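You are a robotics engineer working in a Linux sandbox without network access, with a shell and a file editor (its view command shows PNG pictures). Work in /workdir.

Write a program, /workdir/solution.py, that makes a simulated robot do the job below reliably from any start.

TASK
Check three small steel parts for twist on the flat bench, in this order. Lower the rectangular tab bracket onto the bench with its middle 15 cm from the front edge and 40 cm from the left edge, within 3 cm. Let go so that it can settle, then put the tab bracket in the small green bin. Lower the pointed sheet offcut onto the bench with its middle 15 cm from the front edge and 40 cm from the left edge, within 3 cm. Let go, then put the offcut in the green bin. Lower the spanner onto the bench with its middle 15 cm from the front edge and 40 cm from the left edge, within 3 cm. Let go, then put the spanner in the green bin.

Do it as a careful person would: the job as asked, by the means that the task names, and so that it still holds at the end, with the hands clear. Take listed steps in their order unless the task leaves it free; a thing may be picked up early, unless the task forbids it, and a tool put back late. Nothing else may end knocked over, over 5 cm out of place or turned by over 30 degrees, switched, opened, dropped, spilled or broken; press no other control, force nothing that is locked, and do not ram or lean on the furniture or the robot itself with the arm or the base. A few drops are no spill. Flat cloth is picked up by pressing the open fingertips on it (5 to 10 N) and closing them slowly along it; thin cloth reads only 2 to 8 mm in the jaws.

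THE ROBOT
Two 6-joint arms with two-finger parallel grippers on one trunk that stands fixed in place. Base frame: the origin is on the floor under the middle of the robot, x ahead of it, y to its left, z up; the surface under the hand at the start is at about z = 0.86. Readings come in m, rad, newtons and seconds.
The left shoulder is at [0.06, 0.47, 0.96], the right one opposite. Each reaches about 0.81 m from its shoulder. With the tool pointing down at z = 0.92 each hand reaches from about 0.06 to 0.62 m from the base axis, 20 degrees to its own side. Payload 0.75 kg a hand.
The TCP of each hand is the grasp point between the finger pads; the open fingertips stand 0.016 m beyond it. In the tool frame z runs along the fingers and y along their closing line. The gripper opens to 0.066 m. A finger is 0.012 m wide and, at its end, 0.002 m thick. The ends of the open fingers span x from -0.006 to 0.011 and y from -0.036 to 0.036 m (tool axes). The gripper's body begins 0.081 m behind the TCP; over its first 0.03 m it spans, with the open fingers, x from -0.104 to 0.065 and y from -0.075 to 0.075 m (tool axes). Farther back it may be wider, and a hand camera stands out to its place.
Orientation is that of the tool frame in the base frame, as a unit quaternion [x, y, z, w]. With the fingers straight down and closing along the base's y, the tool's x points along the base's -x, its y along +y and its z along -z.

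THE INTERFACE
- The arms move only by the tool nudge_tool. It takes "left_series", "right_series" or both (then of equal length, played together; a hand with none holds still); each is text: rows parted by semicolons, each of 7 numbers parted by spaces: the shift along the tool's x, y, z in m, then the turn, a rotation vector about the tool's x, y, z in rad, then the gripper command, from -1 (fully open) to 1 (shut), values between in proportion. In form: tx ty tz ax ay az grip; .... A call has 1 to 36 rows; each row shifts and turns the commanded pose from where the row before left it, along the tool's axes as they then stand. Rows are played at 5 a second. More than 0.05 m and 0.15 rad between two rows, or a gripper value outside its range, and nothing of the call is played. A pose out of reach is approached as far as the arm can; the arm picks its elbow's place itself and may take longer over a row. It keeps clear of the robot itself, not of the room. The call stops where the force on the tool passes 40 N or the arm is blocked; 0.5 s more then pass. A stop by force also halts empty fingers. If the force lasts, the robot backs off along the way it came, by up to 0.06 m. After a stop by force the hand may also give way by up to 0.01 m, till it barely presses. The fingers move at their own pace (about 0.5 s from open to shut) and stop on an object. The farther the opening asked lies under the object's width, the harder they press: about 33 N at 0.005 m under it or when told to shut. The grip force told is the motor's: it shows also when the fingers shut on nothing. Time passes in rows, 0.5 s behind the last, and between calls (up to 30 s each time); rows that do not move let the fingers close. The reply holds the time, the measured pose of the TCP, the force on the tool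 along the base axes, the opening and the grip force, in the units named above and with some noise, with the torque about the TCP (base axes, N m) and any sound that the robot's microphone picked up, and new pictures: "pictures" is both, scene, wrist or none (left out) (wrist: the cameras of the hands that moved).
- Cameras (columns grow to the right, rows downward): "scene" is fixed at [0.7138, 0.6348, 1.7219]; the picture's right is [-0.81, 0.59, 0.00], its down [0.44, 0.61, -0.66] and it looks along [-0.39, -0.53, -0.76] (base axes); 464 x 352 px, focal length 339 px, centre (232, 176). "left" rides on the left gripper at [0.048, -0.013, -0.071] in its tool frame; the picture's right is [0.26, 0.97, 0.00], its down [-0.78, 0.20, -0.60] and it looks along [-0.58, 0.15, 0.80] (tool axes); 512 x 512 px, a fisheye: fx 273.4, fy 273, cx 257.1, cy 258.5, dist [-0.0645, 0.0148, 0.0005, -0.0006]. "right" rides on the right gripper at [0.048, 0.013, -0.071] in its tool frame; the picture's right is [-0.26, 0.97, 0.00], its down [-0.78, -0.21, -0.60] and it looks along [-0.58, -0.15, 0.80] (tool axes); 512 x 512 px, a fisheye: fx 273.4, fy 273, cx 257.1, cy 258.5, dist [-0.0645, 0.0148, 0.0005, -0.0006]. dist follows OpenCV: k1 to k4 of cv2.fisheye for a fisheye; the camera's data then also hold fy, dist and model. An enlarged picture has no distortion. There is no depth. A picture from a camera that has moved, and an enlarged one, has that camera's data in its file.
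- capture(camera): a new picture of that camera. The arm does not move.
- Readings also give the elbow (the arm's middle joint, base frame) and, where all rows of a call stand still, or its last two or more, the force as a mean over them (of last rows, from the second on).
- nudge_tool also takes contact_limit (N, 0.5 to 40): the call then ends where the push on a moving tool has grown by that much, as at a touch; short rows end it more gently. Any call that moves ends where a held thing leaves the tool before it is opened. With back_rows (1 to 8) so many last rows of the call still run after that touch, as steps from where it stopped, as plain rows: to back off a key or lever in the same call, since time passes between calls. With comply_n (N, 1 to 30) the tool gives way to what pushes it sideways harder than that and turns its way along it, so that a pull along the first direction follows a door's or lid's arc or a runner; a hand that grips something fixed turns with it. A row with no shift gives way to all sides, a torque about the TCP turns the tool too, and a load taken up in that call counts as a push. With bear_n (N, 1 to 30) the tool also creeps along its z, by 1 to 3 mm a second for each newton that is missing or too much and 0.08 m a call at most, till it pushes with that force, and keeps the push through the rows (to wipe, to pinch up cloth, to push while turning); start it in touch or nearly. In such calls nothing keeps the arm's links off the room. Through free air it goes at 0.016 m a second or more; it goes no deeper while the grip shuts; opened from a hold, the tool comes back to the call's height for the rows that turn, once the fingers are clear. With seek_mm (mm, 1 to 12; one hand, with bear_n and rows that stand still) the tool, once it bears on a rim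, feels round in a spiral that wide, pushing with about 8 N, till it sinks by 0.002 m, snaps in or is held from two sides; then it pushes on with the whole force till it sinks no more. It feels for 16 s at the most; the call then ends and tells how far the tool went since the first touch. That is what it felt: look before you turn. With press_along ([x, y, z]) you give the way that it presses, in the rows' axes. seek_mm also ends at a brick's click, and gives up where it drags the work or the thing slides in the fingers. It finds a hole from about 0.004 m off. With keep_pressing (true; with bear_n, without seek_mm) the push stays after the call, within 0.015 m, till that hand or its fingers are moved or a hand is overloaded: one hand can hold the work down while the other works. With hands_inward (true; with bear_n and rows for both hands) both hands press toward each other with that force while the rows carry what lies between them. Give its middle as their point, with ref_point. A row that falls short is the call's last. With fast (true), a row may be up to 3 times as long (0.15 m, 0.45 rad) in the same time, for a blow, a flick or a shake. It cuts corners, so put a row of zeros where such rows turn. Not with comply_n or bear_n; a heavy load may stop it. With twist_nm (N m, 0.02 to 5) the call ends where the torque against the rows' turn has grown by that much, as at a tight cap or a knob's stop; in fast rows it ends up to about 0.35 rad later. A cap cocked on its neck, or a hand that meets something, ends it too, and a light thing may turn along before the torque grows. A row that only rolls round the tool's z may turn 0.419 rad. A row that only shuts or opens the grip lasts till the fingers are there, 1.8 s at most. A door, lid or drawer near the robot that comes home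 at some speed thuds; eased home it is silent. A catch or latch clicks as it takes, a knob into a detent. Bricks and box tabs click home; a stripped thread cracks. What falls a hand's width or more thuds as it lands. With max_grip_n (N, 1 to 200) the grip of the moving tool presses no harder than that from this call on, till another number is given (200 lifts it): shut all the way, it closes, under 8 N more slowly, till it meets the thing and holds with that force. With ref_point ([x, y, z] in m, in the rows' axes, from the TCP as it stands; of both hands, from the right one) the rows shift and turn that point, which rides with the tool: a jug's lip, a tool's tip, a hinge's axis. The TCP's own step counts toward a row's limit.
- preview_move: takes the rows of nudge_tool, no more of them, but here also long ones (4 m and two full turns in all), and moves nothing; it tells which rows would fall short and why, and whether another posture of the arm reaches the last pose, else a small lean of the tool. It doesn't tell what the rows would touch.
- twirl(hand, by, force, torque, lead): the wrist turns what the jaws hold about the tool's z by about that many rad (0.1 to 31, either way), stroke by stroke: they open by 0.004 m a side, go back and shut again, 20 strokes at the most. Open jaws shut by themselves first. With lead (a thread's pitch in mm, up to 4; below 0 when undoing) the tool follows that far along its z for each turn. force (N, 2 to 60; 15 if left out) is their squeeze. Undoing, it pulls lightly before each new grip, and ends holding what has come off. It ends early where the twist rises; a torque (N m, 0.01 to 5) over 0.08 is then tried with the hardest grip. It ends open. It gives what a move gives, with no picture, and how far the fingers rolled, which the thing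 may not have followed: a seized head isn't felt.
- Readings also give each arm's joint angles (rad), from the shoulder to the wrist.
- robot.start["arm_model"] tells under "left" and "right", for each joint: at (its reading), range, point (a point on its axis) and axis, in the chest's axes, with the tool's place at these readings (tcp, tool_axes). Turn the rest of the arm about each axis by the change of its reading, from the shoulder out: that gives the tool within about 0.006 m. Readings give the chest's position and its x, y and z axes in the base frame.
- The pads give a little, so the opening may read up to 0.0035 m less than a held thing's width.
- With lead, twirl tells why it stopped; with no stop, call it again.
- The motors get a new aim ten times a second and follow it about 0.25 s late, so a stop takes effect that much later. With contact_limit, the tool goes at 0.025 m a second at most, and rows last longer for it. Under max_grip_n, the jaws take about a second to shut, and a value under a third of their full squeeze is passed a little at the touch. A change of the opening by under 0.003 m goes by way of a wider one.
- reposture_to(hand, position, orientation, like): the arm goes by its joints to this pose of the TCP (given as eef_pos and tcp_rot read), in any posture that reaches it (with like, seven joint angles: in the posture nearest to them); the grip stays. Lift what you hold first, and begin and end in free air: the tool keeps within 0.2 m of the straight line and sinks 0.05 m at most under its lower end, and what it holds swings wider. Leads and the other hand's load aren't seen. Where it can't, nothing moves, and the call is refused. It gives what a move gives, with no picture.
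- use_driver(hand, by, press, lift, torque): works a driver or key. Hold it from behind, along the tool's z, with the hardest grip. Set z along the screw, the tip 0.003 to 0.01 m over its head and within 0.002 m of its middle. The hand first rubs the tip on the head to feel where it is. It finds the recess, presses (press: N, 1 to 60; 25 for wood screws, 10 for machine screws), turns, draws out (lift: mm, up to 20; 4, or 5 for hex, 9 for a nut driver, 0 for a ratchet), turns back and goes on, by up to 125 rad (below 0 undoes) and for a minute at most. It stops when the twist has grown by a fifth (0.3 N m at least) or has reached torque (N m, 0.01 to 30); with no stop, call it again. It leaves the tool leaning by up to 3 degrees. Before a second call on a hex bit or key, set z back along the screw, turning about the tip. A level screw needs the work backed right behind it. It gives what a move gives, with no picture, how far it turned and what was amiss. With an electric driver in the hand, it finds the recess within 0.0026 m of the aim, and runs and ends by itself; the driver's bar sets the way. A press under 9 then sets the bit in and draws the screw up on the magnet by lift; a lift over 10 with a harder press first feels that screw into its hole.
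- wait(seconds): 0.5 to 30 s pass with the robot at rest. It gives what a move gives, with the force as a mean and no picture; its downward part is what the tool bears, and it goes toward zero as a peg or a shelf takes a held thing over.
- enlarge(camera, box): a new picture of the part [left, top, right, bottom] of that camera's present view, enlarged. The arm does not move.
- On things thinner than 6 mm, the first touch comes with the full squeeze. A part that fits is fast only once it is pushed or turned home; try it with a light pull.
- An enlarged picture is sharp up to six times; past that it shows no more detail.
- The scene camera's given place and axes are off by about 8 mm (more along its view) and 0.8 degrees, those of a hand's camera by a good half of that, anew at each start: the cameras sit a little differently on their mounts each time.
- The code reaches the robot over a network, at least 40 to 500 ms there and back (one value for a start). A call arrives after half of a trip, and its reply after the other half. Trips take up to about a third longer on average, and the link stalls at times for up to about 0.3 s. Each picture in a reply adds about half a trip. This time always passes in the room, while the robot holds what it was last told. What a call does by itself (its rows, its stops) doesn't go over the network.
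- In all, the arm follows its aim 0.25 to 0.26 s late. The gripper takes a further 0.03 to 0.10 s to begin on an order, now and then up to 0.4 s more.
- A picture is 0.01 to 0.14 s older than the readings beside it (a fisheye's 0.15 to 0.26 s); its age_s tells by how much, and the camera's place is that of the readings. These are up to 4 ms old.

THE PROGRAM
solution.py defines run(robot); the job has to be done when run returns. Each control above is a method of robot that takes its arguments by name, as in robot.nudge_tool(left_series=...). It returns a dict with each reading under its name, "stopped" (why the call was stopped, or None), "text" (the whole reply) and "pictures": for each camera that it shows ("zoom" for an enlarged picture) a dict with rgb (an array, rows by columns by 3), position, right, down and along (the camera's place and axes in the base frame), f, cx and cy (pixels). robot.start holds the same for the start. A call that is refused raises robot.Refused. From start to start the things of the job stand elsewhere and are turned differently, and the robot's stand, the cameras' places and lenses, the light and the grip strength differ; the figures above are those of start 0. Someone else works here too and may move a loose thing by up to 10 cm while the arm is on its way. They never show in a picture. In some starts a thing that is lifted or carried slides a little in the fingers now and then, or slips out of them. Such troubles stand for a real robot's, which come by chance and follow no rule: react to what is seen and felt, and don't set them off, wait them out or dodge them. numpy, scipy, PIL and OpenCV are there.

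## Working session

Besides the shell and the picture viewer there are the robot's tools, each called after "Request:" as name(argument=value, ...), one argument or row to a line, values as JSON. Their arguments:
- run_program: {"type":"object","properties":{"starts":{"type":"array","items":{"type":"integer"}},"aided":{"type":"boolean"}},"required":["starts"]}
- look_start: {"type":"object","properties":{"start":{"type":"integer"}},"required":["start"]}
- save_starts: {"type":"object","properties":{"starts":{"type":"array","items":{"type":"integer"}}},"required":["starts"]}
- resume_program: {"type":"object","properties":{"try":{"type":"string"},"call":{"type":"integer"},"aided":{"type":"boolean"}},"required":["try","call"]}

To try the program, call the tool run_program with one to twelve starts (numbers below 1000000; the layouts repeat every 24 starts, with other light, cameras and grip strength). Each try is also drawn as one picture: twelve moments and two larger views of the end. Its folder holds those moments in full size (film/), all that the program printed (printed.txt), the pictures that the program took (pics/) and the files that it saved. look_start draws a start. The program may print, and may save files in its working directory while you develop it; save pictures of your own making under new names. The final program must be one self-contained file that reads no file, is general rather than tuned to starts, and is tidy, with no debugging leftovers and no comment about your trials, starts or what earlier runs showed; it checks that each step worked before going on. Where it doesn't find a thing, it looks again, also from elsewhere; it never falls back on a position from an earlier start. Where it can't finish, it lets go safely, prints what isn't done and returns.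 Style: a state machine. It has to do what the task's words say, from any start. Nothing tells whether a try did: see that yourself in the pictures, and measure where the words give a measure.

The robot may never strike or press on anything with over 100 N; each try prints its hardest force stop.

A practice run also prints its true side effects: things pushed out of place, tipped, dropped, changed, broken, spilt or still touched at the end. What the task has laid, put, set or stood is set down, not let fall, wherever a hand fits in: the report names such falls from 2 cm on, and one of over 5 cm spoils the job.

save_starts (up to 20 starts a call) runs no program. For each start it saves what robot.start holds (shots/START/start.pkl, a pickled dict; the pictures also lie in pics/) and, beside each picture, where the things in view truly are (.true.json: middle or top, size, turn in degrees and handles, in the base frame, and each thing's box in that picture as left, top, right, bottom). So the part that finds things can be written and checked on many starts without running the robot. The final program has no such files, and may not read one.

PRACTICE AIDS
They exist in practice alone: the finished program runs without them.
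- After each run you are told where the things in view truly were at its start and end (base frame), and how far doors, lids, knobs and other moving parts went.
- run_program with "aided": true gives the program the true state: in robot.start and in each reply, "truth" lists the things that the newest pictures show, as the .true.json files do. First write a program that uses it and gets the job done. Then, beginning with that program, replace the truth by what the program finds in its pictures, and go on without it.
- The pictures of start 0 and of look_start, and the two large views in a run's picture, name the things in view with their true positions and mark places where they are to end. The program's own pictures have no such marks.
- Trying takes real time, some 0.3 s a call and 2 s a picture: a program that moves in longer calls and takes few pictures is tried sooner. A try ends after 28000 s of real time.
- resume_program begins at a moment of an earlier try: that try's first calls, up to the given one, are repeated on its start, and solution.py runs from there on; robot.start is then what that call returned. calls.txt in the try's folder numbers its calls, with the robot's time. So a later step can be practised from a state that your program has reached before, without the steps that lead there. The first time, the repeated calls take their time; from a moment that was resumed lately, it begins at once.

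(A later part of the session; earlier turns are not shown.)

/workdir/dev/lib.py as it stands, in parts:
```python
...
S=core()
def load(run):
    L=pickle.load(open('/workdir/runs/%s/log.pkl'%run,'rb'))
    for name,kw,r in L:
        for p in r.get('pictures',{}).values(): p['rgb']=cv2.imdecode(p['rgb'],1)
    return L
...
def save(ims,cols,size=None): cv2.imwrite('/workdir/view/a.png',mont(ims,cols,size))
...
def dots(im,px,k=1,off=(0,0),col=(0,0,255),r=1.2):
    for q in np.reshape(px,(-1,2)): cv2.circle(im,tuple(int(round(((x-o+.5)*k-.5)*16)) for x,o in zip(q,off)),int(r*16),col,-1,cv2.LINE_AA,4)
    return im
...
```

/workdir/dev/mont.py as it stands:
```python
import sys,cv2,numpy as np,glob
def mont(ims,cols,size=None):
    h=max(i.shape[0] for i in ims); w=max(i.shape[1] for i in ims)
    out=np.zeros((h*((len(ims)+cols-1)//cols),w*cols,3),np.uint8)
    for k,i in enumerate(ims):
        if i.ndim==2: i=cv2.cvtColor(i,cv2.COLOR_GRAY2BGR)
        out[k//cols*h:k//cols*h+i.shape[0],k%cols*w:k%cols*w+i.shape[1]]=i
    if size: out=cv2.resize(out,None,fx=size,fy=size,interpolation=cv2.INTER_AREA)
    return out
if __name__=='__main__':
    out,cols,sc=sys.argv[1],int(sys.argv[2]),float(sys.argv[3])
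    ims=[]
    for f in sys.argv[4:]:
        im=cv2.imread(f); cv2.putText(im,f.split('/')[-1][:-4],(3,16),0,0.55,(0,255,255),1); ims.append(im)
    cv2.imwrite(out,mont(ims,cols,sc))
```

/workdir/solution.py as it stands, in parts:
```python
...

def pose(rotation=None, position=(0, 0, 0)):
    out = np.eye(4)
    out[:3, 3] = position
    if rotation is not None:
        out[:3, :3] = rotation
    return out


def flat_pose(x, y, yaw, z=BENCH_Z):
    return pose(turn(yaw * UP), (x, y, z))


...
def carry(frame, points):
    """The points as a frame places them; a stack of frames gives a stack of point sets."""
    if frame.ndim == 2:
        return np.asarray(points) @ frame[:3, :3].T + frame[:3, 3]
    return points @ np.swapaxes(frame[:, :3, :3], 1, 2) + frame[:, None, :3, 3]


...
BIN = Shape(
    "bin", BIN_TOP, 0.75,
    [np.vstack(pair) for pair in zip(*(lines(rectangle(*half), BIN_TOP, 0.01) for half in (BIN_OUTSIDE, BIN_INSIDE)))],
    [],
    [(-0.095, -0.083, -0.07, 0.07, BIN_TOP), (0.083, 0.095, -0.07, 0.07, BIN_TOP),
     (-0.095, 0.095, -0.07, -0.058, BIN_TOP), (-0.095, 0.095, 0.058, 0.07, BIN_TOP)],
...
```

Request:
run_program(
  starts=[248,249,250,251,252,253,254,255,256,257,258,259],
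)

```text
start 248: the program ran to its end; ended at 398 s after 187 calls; force stops 0; side effects: none; picture: runs/034_start248/film.png
truly, at the start (base frame, m): steel tab bracket middle [0.479, 0.328, 0.871], turned -90.0 degrees; steel work bench middle [0.7, -0.6, 0.43], turned -90.0 degrees; small green bin middle [0.414, -0.027, 0.89], turned 98.0 degrees; steel offcut middle [0.357, 0.151, 0.866], turned -90.0 degrees; spanner middle [0.401, 0.274, 0.864], turned -90.0 degrees
truly, at the end (base frame, m): steel tab bracket middle [0.431, -0.061, 0.876], turned 174.0 degrees; steel work bench middle [0.7, -0.6, 0.43], turned -90.0 degrees; small green bin middle [0.416, -0.029, 0.89], turned 99.0 degrees; steel offcut middle [0.451, -0.023, 0.873], turned -81.0 degrees; spanner middle [0.418, -0.03, 0.872], turned 130.0 degrees
the bracket has settled 3 mm from the check spot
the bracket is in the bin
the offcut has settled 2 mm from the check spot
the offcut is in the bin
the spanner has settled 2 mm from the check spot
the spanner is in the bin

start 249: the program ran to its end; ended at 441 s after 215 calls; force stops 0; side effects: none; picture: runs/034_start249/film.png
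truly, at the start (base frame, m): steel tab bracket middle [0.295, 0.3, 0.871], turned -90.0 degrees; steel work bench middle [0.6, -0.6, 0.43], turned -90.0 degrees; small green bin middle [0.361, -0.097, 0.89], turned 23.0 degrees; steel offcut middle [0.41, 0.071, 0.866], turned -90.0 degrees; spanner middle [0.295, 0.468, 0.864], turned -90.0 degrees
truly, at the end (base frame, m): steel tab bracket middle [0.342, -0.099, 0.876], turned -67.0 degrees; steel work bench middle [0.6, -0.6, 0.43], turned -90.0 degrees; small green bin middle [0.362, -0.097, 0.89], turned 23.0 degrees; steel offcut middle [0.351, -0.109, 0.873], turned -159.0 degrees; spanner middle [0.363, -0.097, 0.872], turned 173.0 degrees
truly, parts that move: part sensor plunger slides from 0 (shut) to 6 (open) mm: -0 at the start, -0 to -0 on the way, -0 at the end; red jig clamp arm turns from -3 (shut) to 91 (open) degrees: 88 at the start, 88 to 88 on the way, 88 at the end
the bracket has settled 7 mm from the check spot
the bracket is in the bin
the offcut has settled 1 mm from the check spot
the offcut is in the bin
the spanner has settled 1 mm from the check spot
the spanner is in the bin

start 250: the program ran to its end; ended at 411 s after 187 calls; force stops 0; side effects: none; picture: runs/034_start250/film.png
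truly, at the start (base frame, m): steel tab bracket middle [0.295, 0.26, 0.871], turned -90.0 degrees; steel work bench middle [0.6, -0.6, 0.43], turned -90.0 degrees; small green bin middle [0.345, -0.114, 0.89], turned 117.0 degrees; steel offcut middle [0.374, 0.071, 0.866], turned -90.0 degrees; spanner middle [0.302, 0.5, 0.864], turned -90.0 degrees; steel cross member middle [0.656, 0.51, 0.879], turned -2.0 degrees
truly, at the end (base frame, m): steel tab bracket middle [0.359, -0.141, 0.876], turned 178.0 degrees; steel work bench middle [0.6, -0.6, 0.43], turned -90.0 degrees; small green bin middle [0.347, -0.115, 0.89], turned 118.0 degrees; steel offcut middle [0.352, -0.102, 0.871], turned -2.0 degrees; spanner middle [0.347, -0.114, 0.87], turned -93.0 degrees; steel cross member middle [0.656, 0.51, 0.879], turned -2.0 degrees
the bracket has settled 6 mm from the check spot
the bracket is in the bin
the offcut has settled 7 mm from the check spot
the offcut is in the bin
the spanner has settled 3 mm from the check spot
the spanner is in the bin

start 251: the program ran to its end; ended at 346 s after 181 calls; force stops 0; side effects: none; picture: runs/034_start251/film.png
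truly, at the start (base frame, m): steel tab bracket middle [0.257, 0.341, 0.871], turned -90.0 degrees; steel work bench middle [0.6, -0.6, 0.43], turned -90.0 degrees; small green bin middle [0.305, -0.032, 0.89], turned 96.0 degrees; steel offcut middle [0.297, 0.203, 0.866], turned -90.0 degrees; spanner middle [0.322, 0.348, 0.864], turned -90.0 degrees
truly, at the end (base frame, m): steel tab bracket middle [0.339, -0.009, 0.876], turned -79.0 degrees; steel work bench middle [0.6, -0.6, 0.43], turned -90.0 degrees; small green bin middle [0.311, -0.035, 0.89], turned 96.0 degrees; steel offcut middle [0.271, 0.0, 0.871], turned 90.0 degrees; spanner middle [0.312, -0.034, 0.87], turned -114.0 degrees
truly, parts that move: part sensor plunger slides from 0 (shut) to 6 (open) mm: -0 at the start, -0 to -0 on the way, -0 at the end
the bracket has settled 7 mm from the check spot
the bracket is in the bin
the offcut has settled 4 mm from the check spot
the offcut is in the bin
the spanner has settled 3 mm from the check spot
the spanner is in the bin

start 252: the program ran to its end; ended at 404 s after 196 calls; force stops 0; side effects: none; picture: runs/034_start252/film.png
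truly, at the start (base frame, m): steel tab bracket middle [0.321, 0.292, 0.871], turned -90.0 degrees; steel work bench middle [0.65, -0.6, 0.43], turned -90.0 degrees; small green bin middle [0.41, -0.04, 0.89], turned -32.0 degrees; steel offcut middle [0.343, 0.174, 0.866], turned -90.0 degrees; spanner middle [0.395, 0.532, 0.864], turned -90.0 degrees
truly, at the end (base frame, m): steel tab bracket middle [0.381, -0.061, 0.876], turned 148.0 degrees; steel work bench middle [0.65, -0.6, 0.43], turned -90.0 degrees; small green bin middle [0.41, -0.04, 0.89], turned -32.0 degrees; steel offcut middle [0.448, -0.068, 0.871], turned -94.0 degrees; spanner middle [0.41, -0.041, 0.87], turned 117.0 degrees
truly, parts that move: part sensor plunger slides from 0 (shut) to 6 (open) mm: -0 at the start, -0 to -0 on the way, -0 at the end
the bracket has settled 8 mm from the check spot
the bracket is in the bin
the offcut has settled 2 mm from the check spot
the offcut is in the bin
the spanner slipped out of the fingers
the spanner has settled 1 mm from the check spot
the spanner is in the bin

start 253: the program ran to its end; ended at 404 s after 181 calls; force stops 0; side effects: none; picture: runs/034_start253/film.png
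truly, at the start (base frame, m): steel tab bracket middle [0.318, 0.275, 0.871], turned -90.0 degrees; steel work bench middle [0.65, -0.6, 0.43], turned -90.0 degrees; small green bin middle [0.413, -0.072, 0.89], turned -12.0 degrees; steel offcut middle [0.35, 0.122, 0.866], turned -90.0 degrees; spanner middle [0.361, 0.29, 0.864], turned -90.0 degrees
truly, at the end (base frame, m): steel tab bracket middle [0.397, -0.101, 0.876], turned 166.0 degrees; steel work bench middle [0.65, -0.6, 0.43], turned -90.0 degrees; small green bin middle [0.415, -0.069, 0.89], turned -14.0 degrees; steel offcut middle [0.425, -0.059, 0.871], turned 2.0 degrees; spanner middle [0.414, -0.068, 0.87], turned -44.0 degrees
truly, parts that move: part sensor plunger slides from 0 (shut) to 6 (open) mm: -0 at the start, -0 to -0 on the way, -0 at the end
the bracket has settled 6 mm from the check spot
the bracket is in the bin
the offcut has settled 4 mm from the check spot
the offcut is in the bin
the spanner has settled 1 mm from the check spot
the spanner is in the bin

start 254: the program ran to its end; ended at 329 s after 184 calls; force stops 0; side effects: none; picture: runs/034_start254/film.png
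truly, at the start (base frame, m): steel tab bracket middle [0.305, 0.238, 0.871], turned -90.0 degrees; steel work bench middle [0.65, -0.55, 0.43], turned -90.0 degrees; small green bin middle [0.395, 0.002, 0.89], turned 62.0 degrees; steel offcut middle [0.362, 0.265, 0.866], turned -90.0 degrees; spanner middle [0.532, 0.411, 0.864], turned -90.0 degrees
truly, at the end (base frame, m): steel tab bracket middle [0.376, -0.001, 0.876], turned -118.0 degrees; steel work bench middle [0.65, -0.55, 0.43], turned -90.0 degrees; small green bin middle [0.395, 0.0, 0.89], turned 63.0 degrees; steel offcut middle [0.425, -0.01, 0.871], turned -117.0 degrees; spanner middle [0.394, 0.002, 0.872], turned -86.0 degrees
truly, parts that move: part sensor plunger slides from 0 (shut) to 6 (open) mm: -0 at the start, -0 to -0 on the way, -0 at the end
the bracket has settled 5 mm from the check spot
the bracket is in the bin
the offcut has settled 1 mm from the check spot
the offcut is in the bin
the spanner has settled 0 mm from the check spot
the spanner is in the bin

start 255: the program ran to its end; ended at 348 s after 179 calls; force stops 0; side effects: none; picture: runs/034_start255/film.png
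truly, at the start (base frame, m): steel tab bracket middle [0.267, 0.417, 0.871], turned -90.0 degrees; steel work bench middle [0.6, -0.6, 0.43], turned -90.0 degrees; small green bin middle [0.321, -0.017, 0.89], turned 86.0 degrees; steel offcut middle [0.296, 0.276, 0.866], turned -90.0 degrees; spanner middle [0.429, 0.51, 0.864], turned -90.0 degrees; part sensor plunger middle [0.578, -0.55, 0.905], slid to -0.0 (shut 0.0, open 0.006)
truly, at the end (base frame, m): steel tab bracket middle [0.358, -0.002, 0.876], turned -91.0 degrees; steel work bench middle [0.6, -0.6, 0.43], turned -90.0 degrees; small green bin middle [0.325, -0.015, 0.89], turned 86.0 degrees; steel offcut middle [0.292, 0.025, 0.871], turned 84.0 degrees; spanner middle [0.327, -0.014, 0.87], turned -125.0 degrees; part sensor plunger middle [0.578, -0.55, 0.905], slid to -0.0 (shut 0.0, open 0.006)
truly, parts that move: part sensor plunger slides from 0 (shut) to 6 (open) mm: -0 at the start, -0 to -0 on the way, -0 at the end
the bracket has settled 7 mm from the check spot
the bracket is in the bin
the offcut has settled 2 mm from the check spot
the offcut is in the bin
the spanner has settled 2 mm from the check spot
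the spanner is in the bin

start 256: the program ran to its end; ended at 457 s after 180 calls; force stops 0; side effects: none; picture: runs/034_start256/film.png
truly, at the start (base frame, m): steel tab bracket middle [0.356, 0.394, 0.871], turned -90.0 degrees; steel work bench middle [0.65, -0.55, 0.43], turned -90.0 degrees; small green bin middle [0.418, -0.042, 0.89], turned 144.0 degrees; steel offcut middle [0.443, 0.143, 0.866], turned -90.0 degrees; spanner middle [0.507, 0.51, 0.864], turned -90.0 degrees
truly, at the end (base frame, m): steel tab bracket middle [0.416, -0.055, 0.876], turned 160.0 degrees; steel work bench middle [0.65, -0.55, 0.43], turned -90.0 degrees; small green bin middle [0.421, -0.043, 0.89], turned 145.0 degrees; steel offcut middle [0.433, -0.023, 0.871], turned -28.0 degrees; spanner middle [0.42, -0.042, 0.87], turned -65.0 degrees
truly, parts that move: part sensor plunger slides from 0 (shut) to 6 (open) mm: -0 at the start, -0 to -0 on the way, -0 at the end
the bracket has settled 5 mm from the check spot
the bracket is in the bin
the offcut has settled 1 mm from the check spot
the offcut is in the bin
the spanner has settled 2 mm from the check spot
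the spanner is in the bin

start 257: the program ran to its end; ended at 562 s after 263 calls; force stops 0; side effects: none; picture: runs/034_start257/film.png
truly, at the start (base frame, m): steel tab bracket middle [0.353, 0.371, 0.871], turned -90.0 degrees; steel work bench middle [0.65, -0.6, 0.43], turned -90.0 degrees; small green bin middle [0.485, -0.074, 0.89], turned -88.0 degrees; steel offcut middle [0.343, 0.178, 0.866], turned -90.0 degrees; spanner middle [0.501, 0.385, 0.864], turned -90.0 degrees; part sensor plunger middle [0.628, -0.55, 0.905], slid to -0.0 (shut 0.0, open 0.006)
truly, at the end (base frame, m): steel tab bracket middle [0.5, 0.031, 0.876], turned 3.0 degrees; steel work bench middle [0.65, -0.6, 0.43], turned -90.0 degrees; small green bin middle [0.492, 0.025, 0.89], turned -87.0 degrees; steel offcut middle [0.52, 0.03, 0.873], turned -101.0 degrees; spanner middle [0.491, 0.026, 0.873], turned -56.0 degrees; part sensor plunger middle [0.628, -0.55, 0.905], slid to -0.0 (shut 0.0, open 0.006)
truly, parts that move: part sensor plunger slides from 0 (shut) to 6 (open) mm: -0 at the start, -0 to -0 on the way, -0 at the end; red jig clamp arm turns from -3 (shut) to 91 (open) degrees: 88 at the start, 88 to 88 on the way, 88 at the end
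the bracket has settled 9 mm from the check spot
the bracket is in the bin
the offcut has settled 2 mm from the check spot
the offcut is in the bin
the spanner has settled 1 mm from the check spot
the spanner is in the bin

start 258: the program ran to its end; ended at 456 s after 197 calls; force stops 0; side effects: none; picture: runs/034_start258/film.png
truly, at the start (base frame, m): steel tab bracket middle [0.312, 0.322, 0.871], turned -90.0 degrees; steel work bench middle [0.6, -0.6, 0.43], turned -90.0 degrees; small green bin middle [0.318, -0.138, 0.89], turned 114.0 degrees; steel offcut middle [0.397, 0.105, 0.866], turned -90.0 degrees; spanner middle [0.482, 0.38, 0.864], turned -90.0 degrees
truly, at the end (base frame, m): steel tab bracket middle [0.321, -0.107, 0.876], turned -155.0 degrees; steel work bench middle [0.6, -0.6, 0.43], turned -90.0 degrees; small green bin middle [0.324, -0.139, 0.89], turned 115.0 degrees; steel offcut middle [0.338, -0.188, 0.871], turned -128.0 degrees; spanner middle [0.323, -0.141, 0.871], turned 85.0 degrees; part sensor plunger middle [0.578, -0.55, 0.905], slid to -0.0 (shut 0.0, open 0.006)
truly, parts that move: part sensor plunger slides from 0 (shut) to 6 (open) mm: -0 at the start, -0 to -0 on the way, -0 at the end
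the bracket has settled 9 mm from the check spot
the bracket is in the bin
the offcut has settled 3 mm from the check spot
the offcut is in the bin
the spanner has settled 2 mm from the check spot
the spanner is in the bin

start 259: the program ran to its end; ended at 370 s after 185 calls; force stops 0; side effects: none; picture: runs/034_start259/film.png
truly, at the start (base frame, m): steel tab bracket middle [0.319, 0.299, 0.871], turned -90.0 degrees; steel work bench middle [0.65, -0.6, 0.43], turned -90.0 degrees; small green bin middle [0.388, -0.024, 0.89], turned 71.0 degrees; steel offcut middle [0.361, 0.211, 0.866], turned -90.0 degrees; spanner middle [0.451, 0.362, 0.864], turned -90.0 degrees
truly, at the end (base frame, m): steel tab bracket middle [0.39, -0.051, 0.876], turned 165.0 degrees; steel work bench middle [0.65, -0.6, 0.43], turned -90.0 degrees; small green bin middle [0.388, -0.027, 0.89], turned 72.0 degrees; steel offcut middle [0.418, -0.036, 0.873], turned -107.0 degrees; spanner middle [0.388, -0.025, 0.872], turned -77.0 degrees
truly, parts that move: part sensor plunger slides from 0 (shut) to 6 (open) mm: -0 at the start, -0 to -0 on the way, -0 at the end
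the bracket has settled 6 mm from the check spot
the bracket is in the bin
the offcut has settled 1 mm from the check spot
the offcut is in the bin
the spanner has settled 1 mm from the check spot
the spanner is in the bin
```

View /workdir/runs/034_start257/film.png

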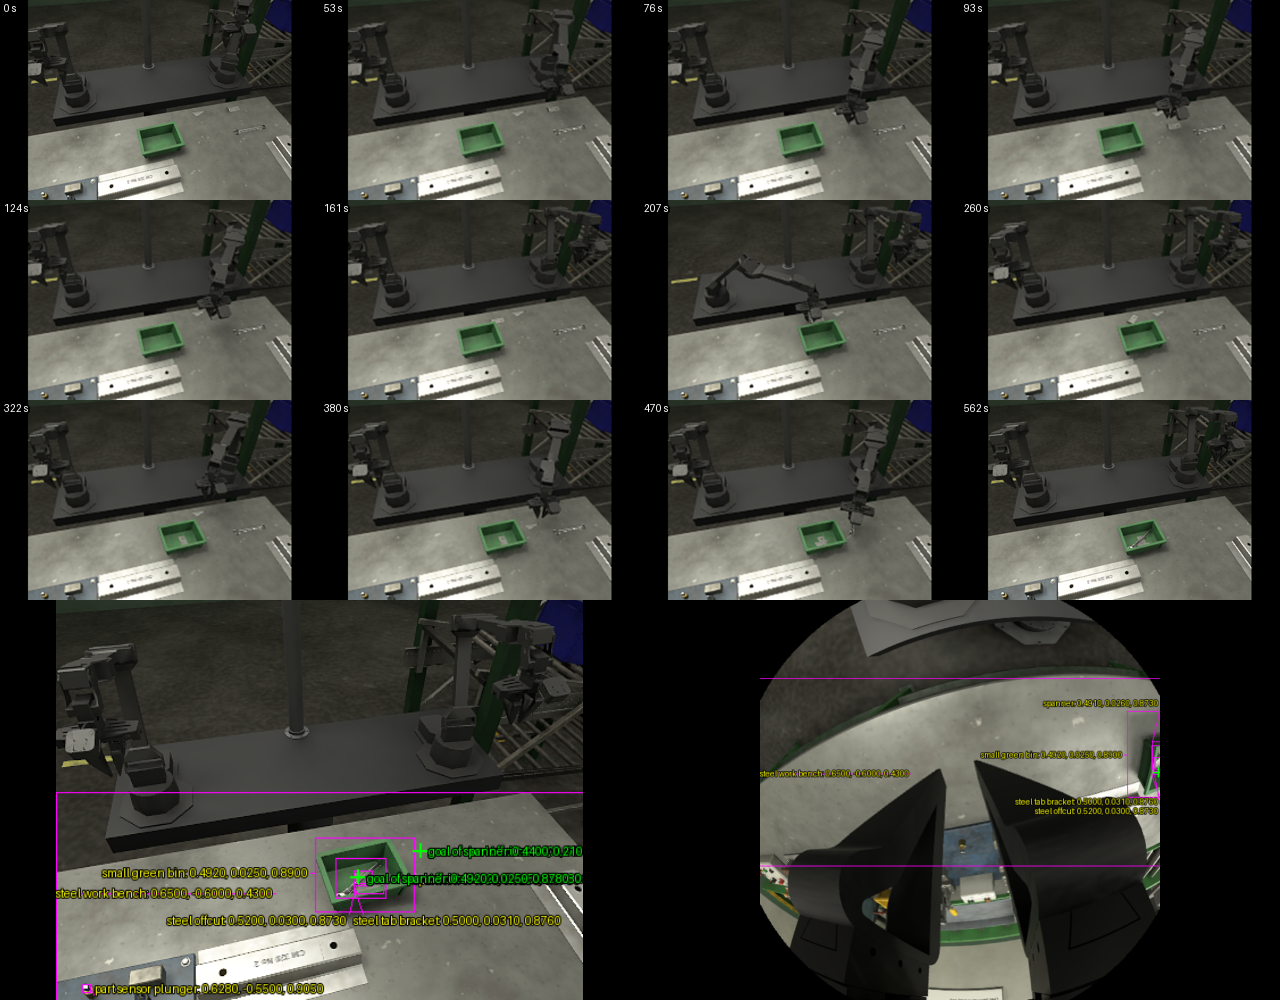

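```bash
cd /workdir; md5sum solution.py dev/final_033.py runs/034_start259/solution.py runs/033_start236/solution.py; grep -nE 'pickle|[^_]open\(|truth|import ' solution.py; grep -n '#' solution.py | grep -iE 'start [0-9]|trial|run [0-9]|earlier run|debug'; cd dev; python - <<'EOF'
from lib import *
import json
d='/workdir/runs/034_start257/pics/'
def proj(j,P):
    R=np.array([j['right'],j['down'],j['along']]); l=(P-j['position'])@R.T
    r=np.hypot(l[:,0],l[:,1]); a=np.arctan2(r,l[:,2]); s=a*np.polyval([*j['dist'][::-1],1],a*a)/r
    return l[:,:2]*s[:,None]*(j['f'],j['fy'])+(j['cx'],j['cy'])
names=[os.path.basename(f)[:-4] for f in sorted(glob.glob(d+'*_right.png'))][1:13]; ims=[]
for n in names:
    j=json.load(open(d+n+'.json')); im=cv2.imread(d+n+'.png')
    for c,col in (((0.485,-0.074,-88),(0,0,255)),((0.492,0.025,-87),(255,128,0))):
        dots(im,proj(j,S.carry(S.flat_pose(c[0],c[1],np.radians(c[2])),S.BIN.points)),col=col,r=1.6)
    cv2.putText(im,'%s cam %s'%(n[:3],np.round(j['position'],2)),(10,25),0,.8,(0,255,255),2); ims.append(cv2.resize(im,(320,320),interpolation=cv2.INTER_AREA))
save(ims,4)
EOF
```

```text
910467f0bf4daa2c7be06b878b83d92f  solution.py
910467f0bf4daa2c7be06b878b83d92f  dev/final_033.py
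910467f0bf4daa2c7be06b878b83d92f  runs/034_start259/solution.py
910467f0bf4daa2c7be06b878b83d92f  runs/033_start236/solution.py
8:import functools
9:import itertools
10:import math
11:from dataclasses import dataclass, replace
13:import cv2
14:import numpy as np
15:from scipy.optimize import least_squares
16:from scipy.spatial.transform import Rotation
```

View /workdir/view/a.png

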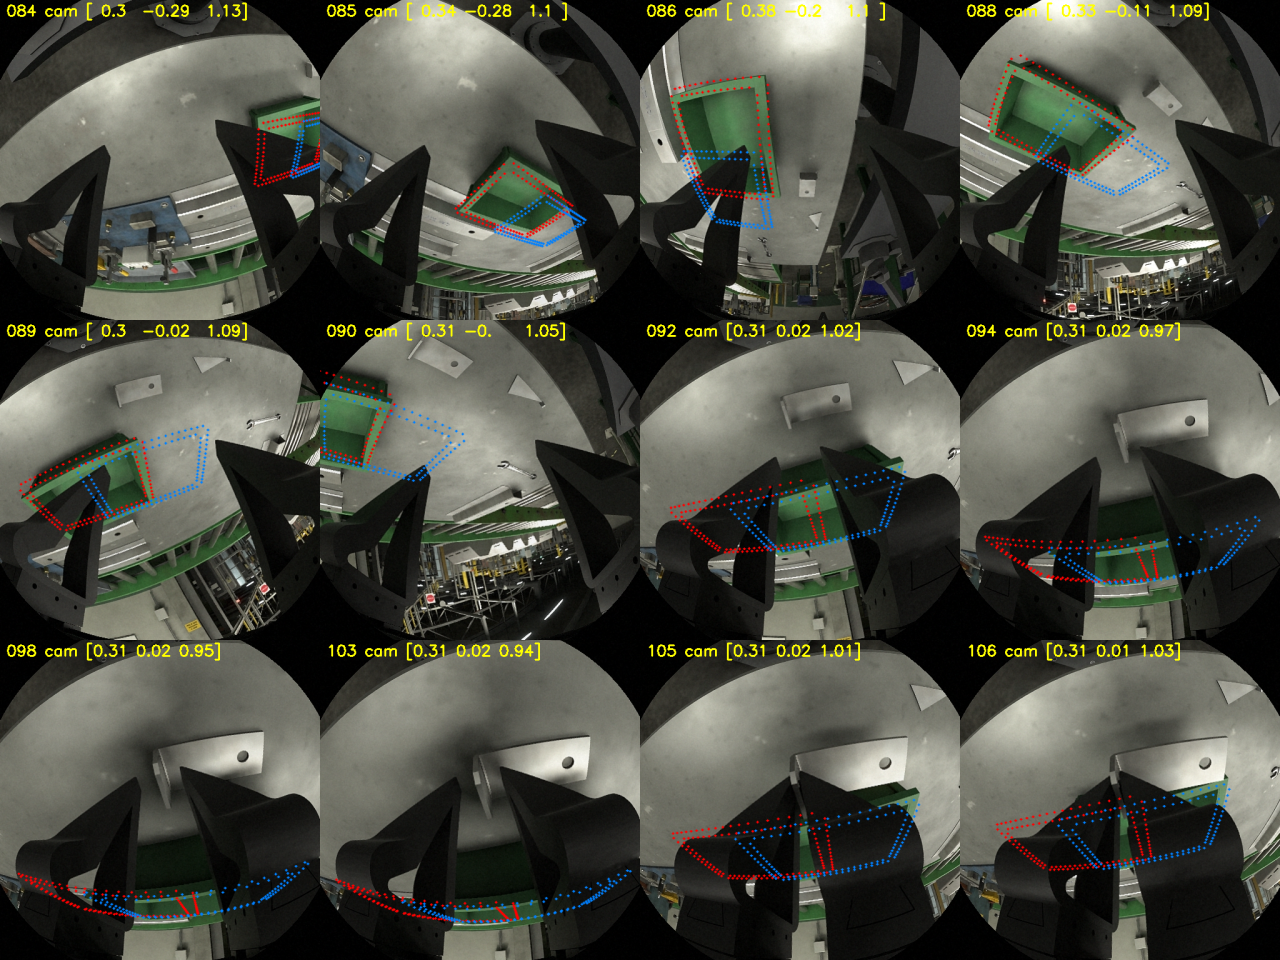

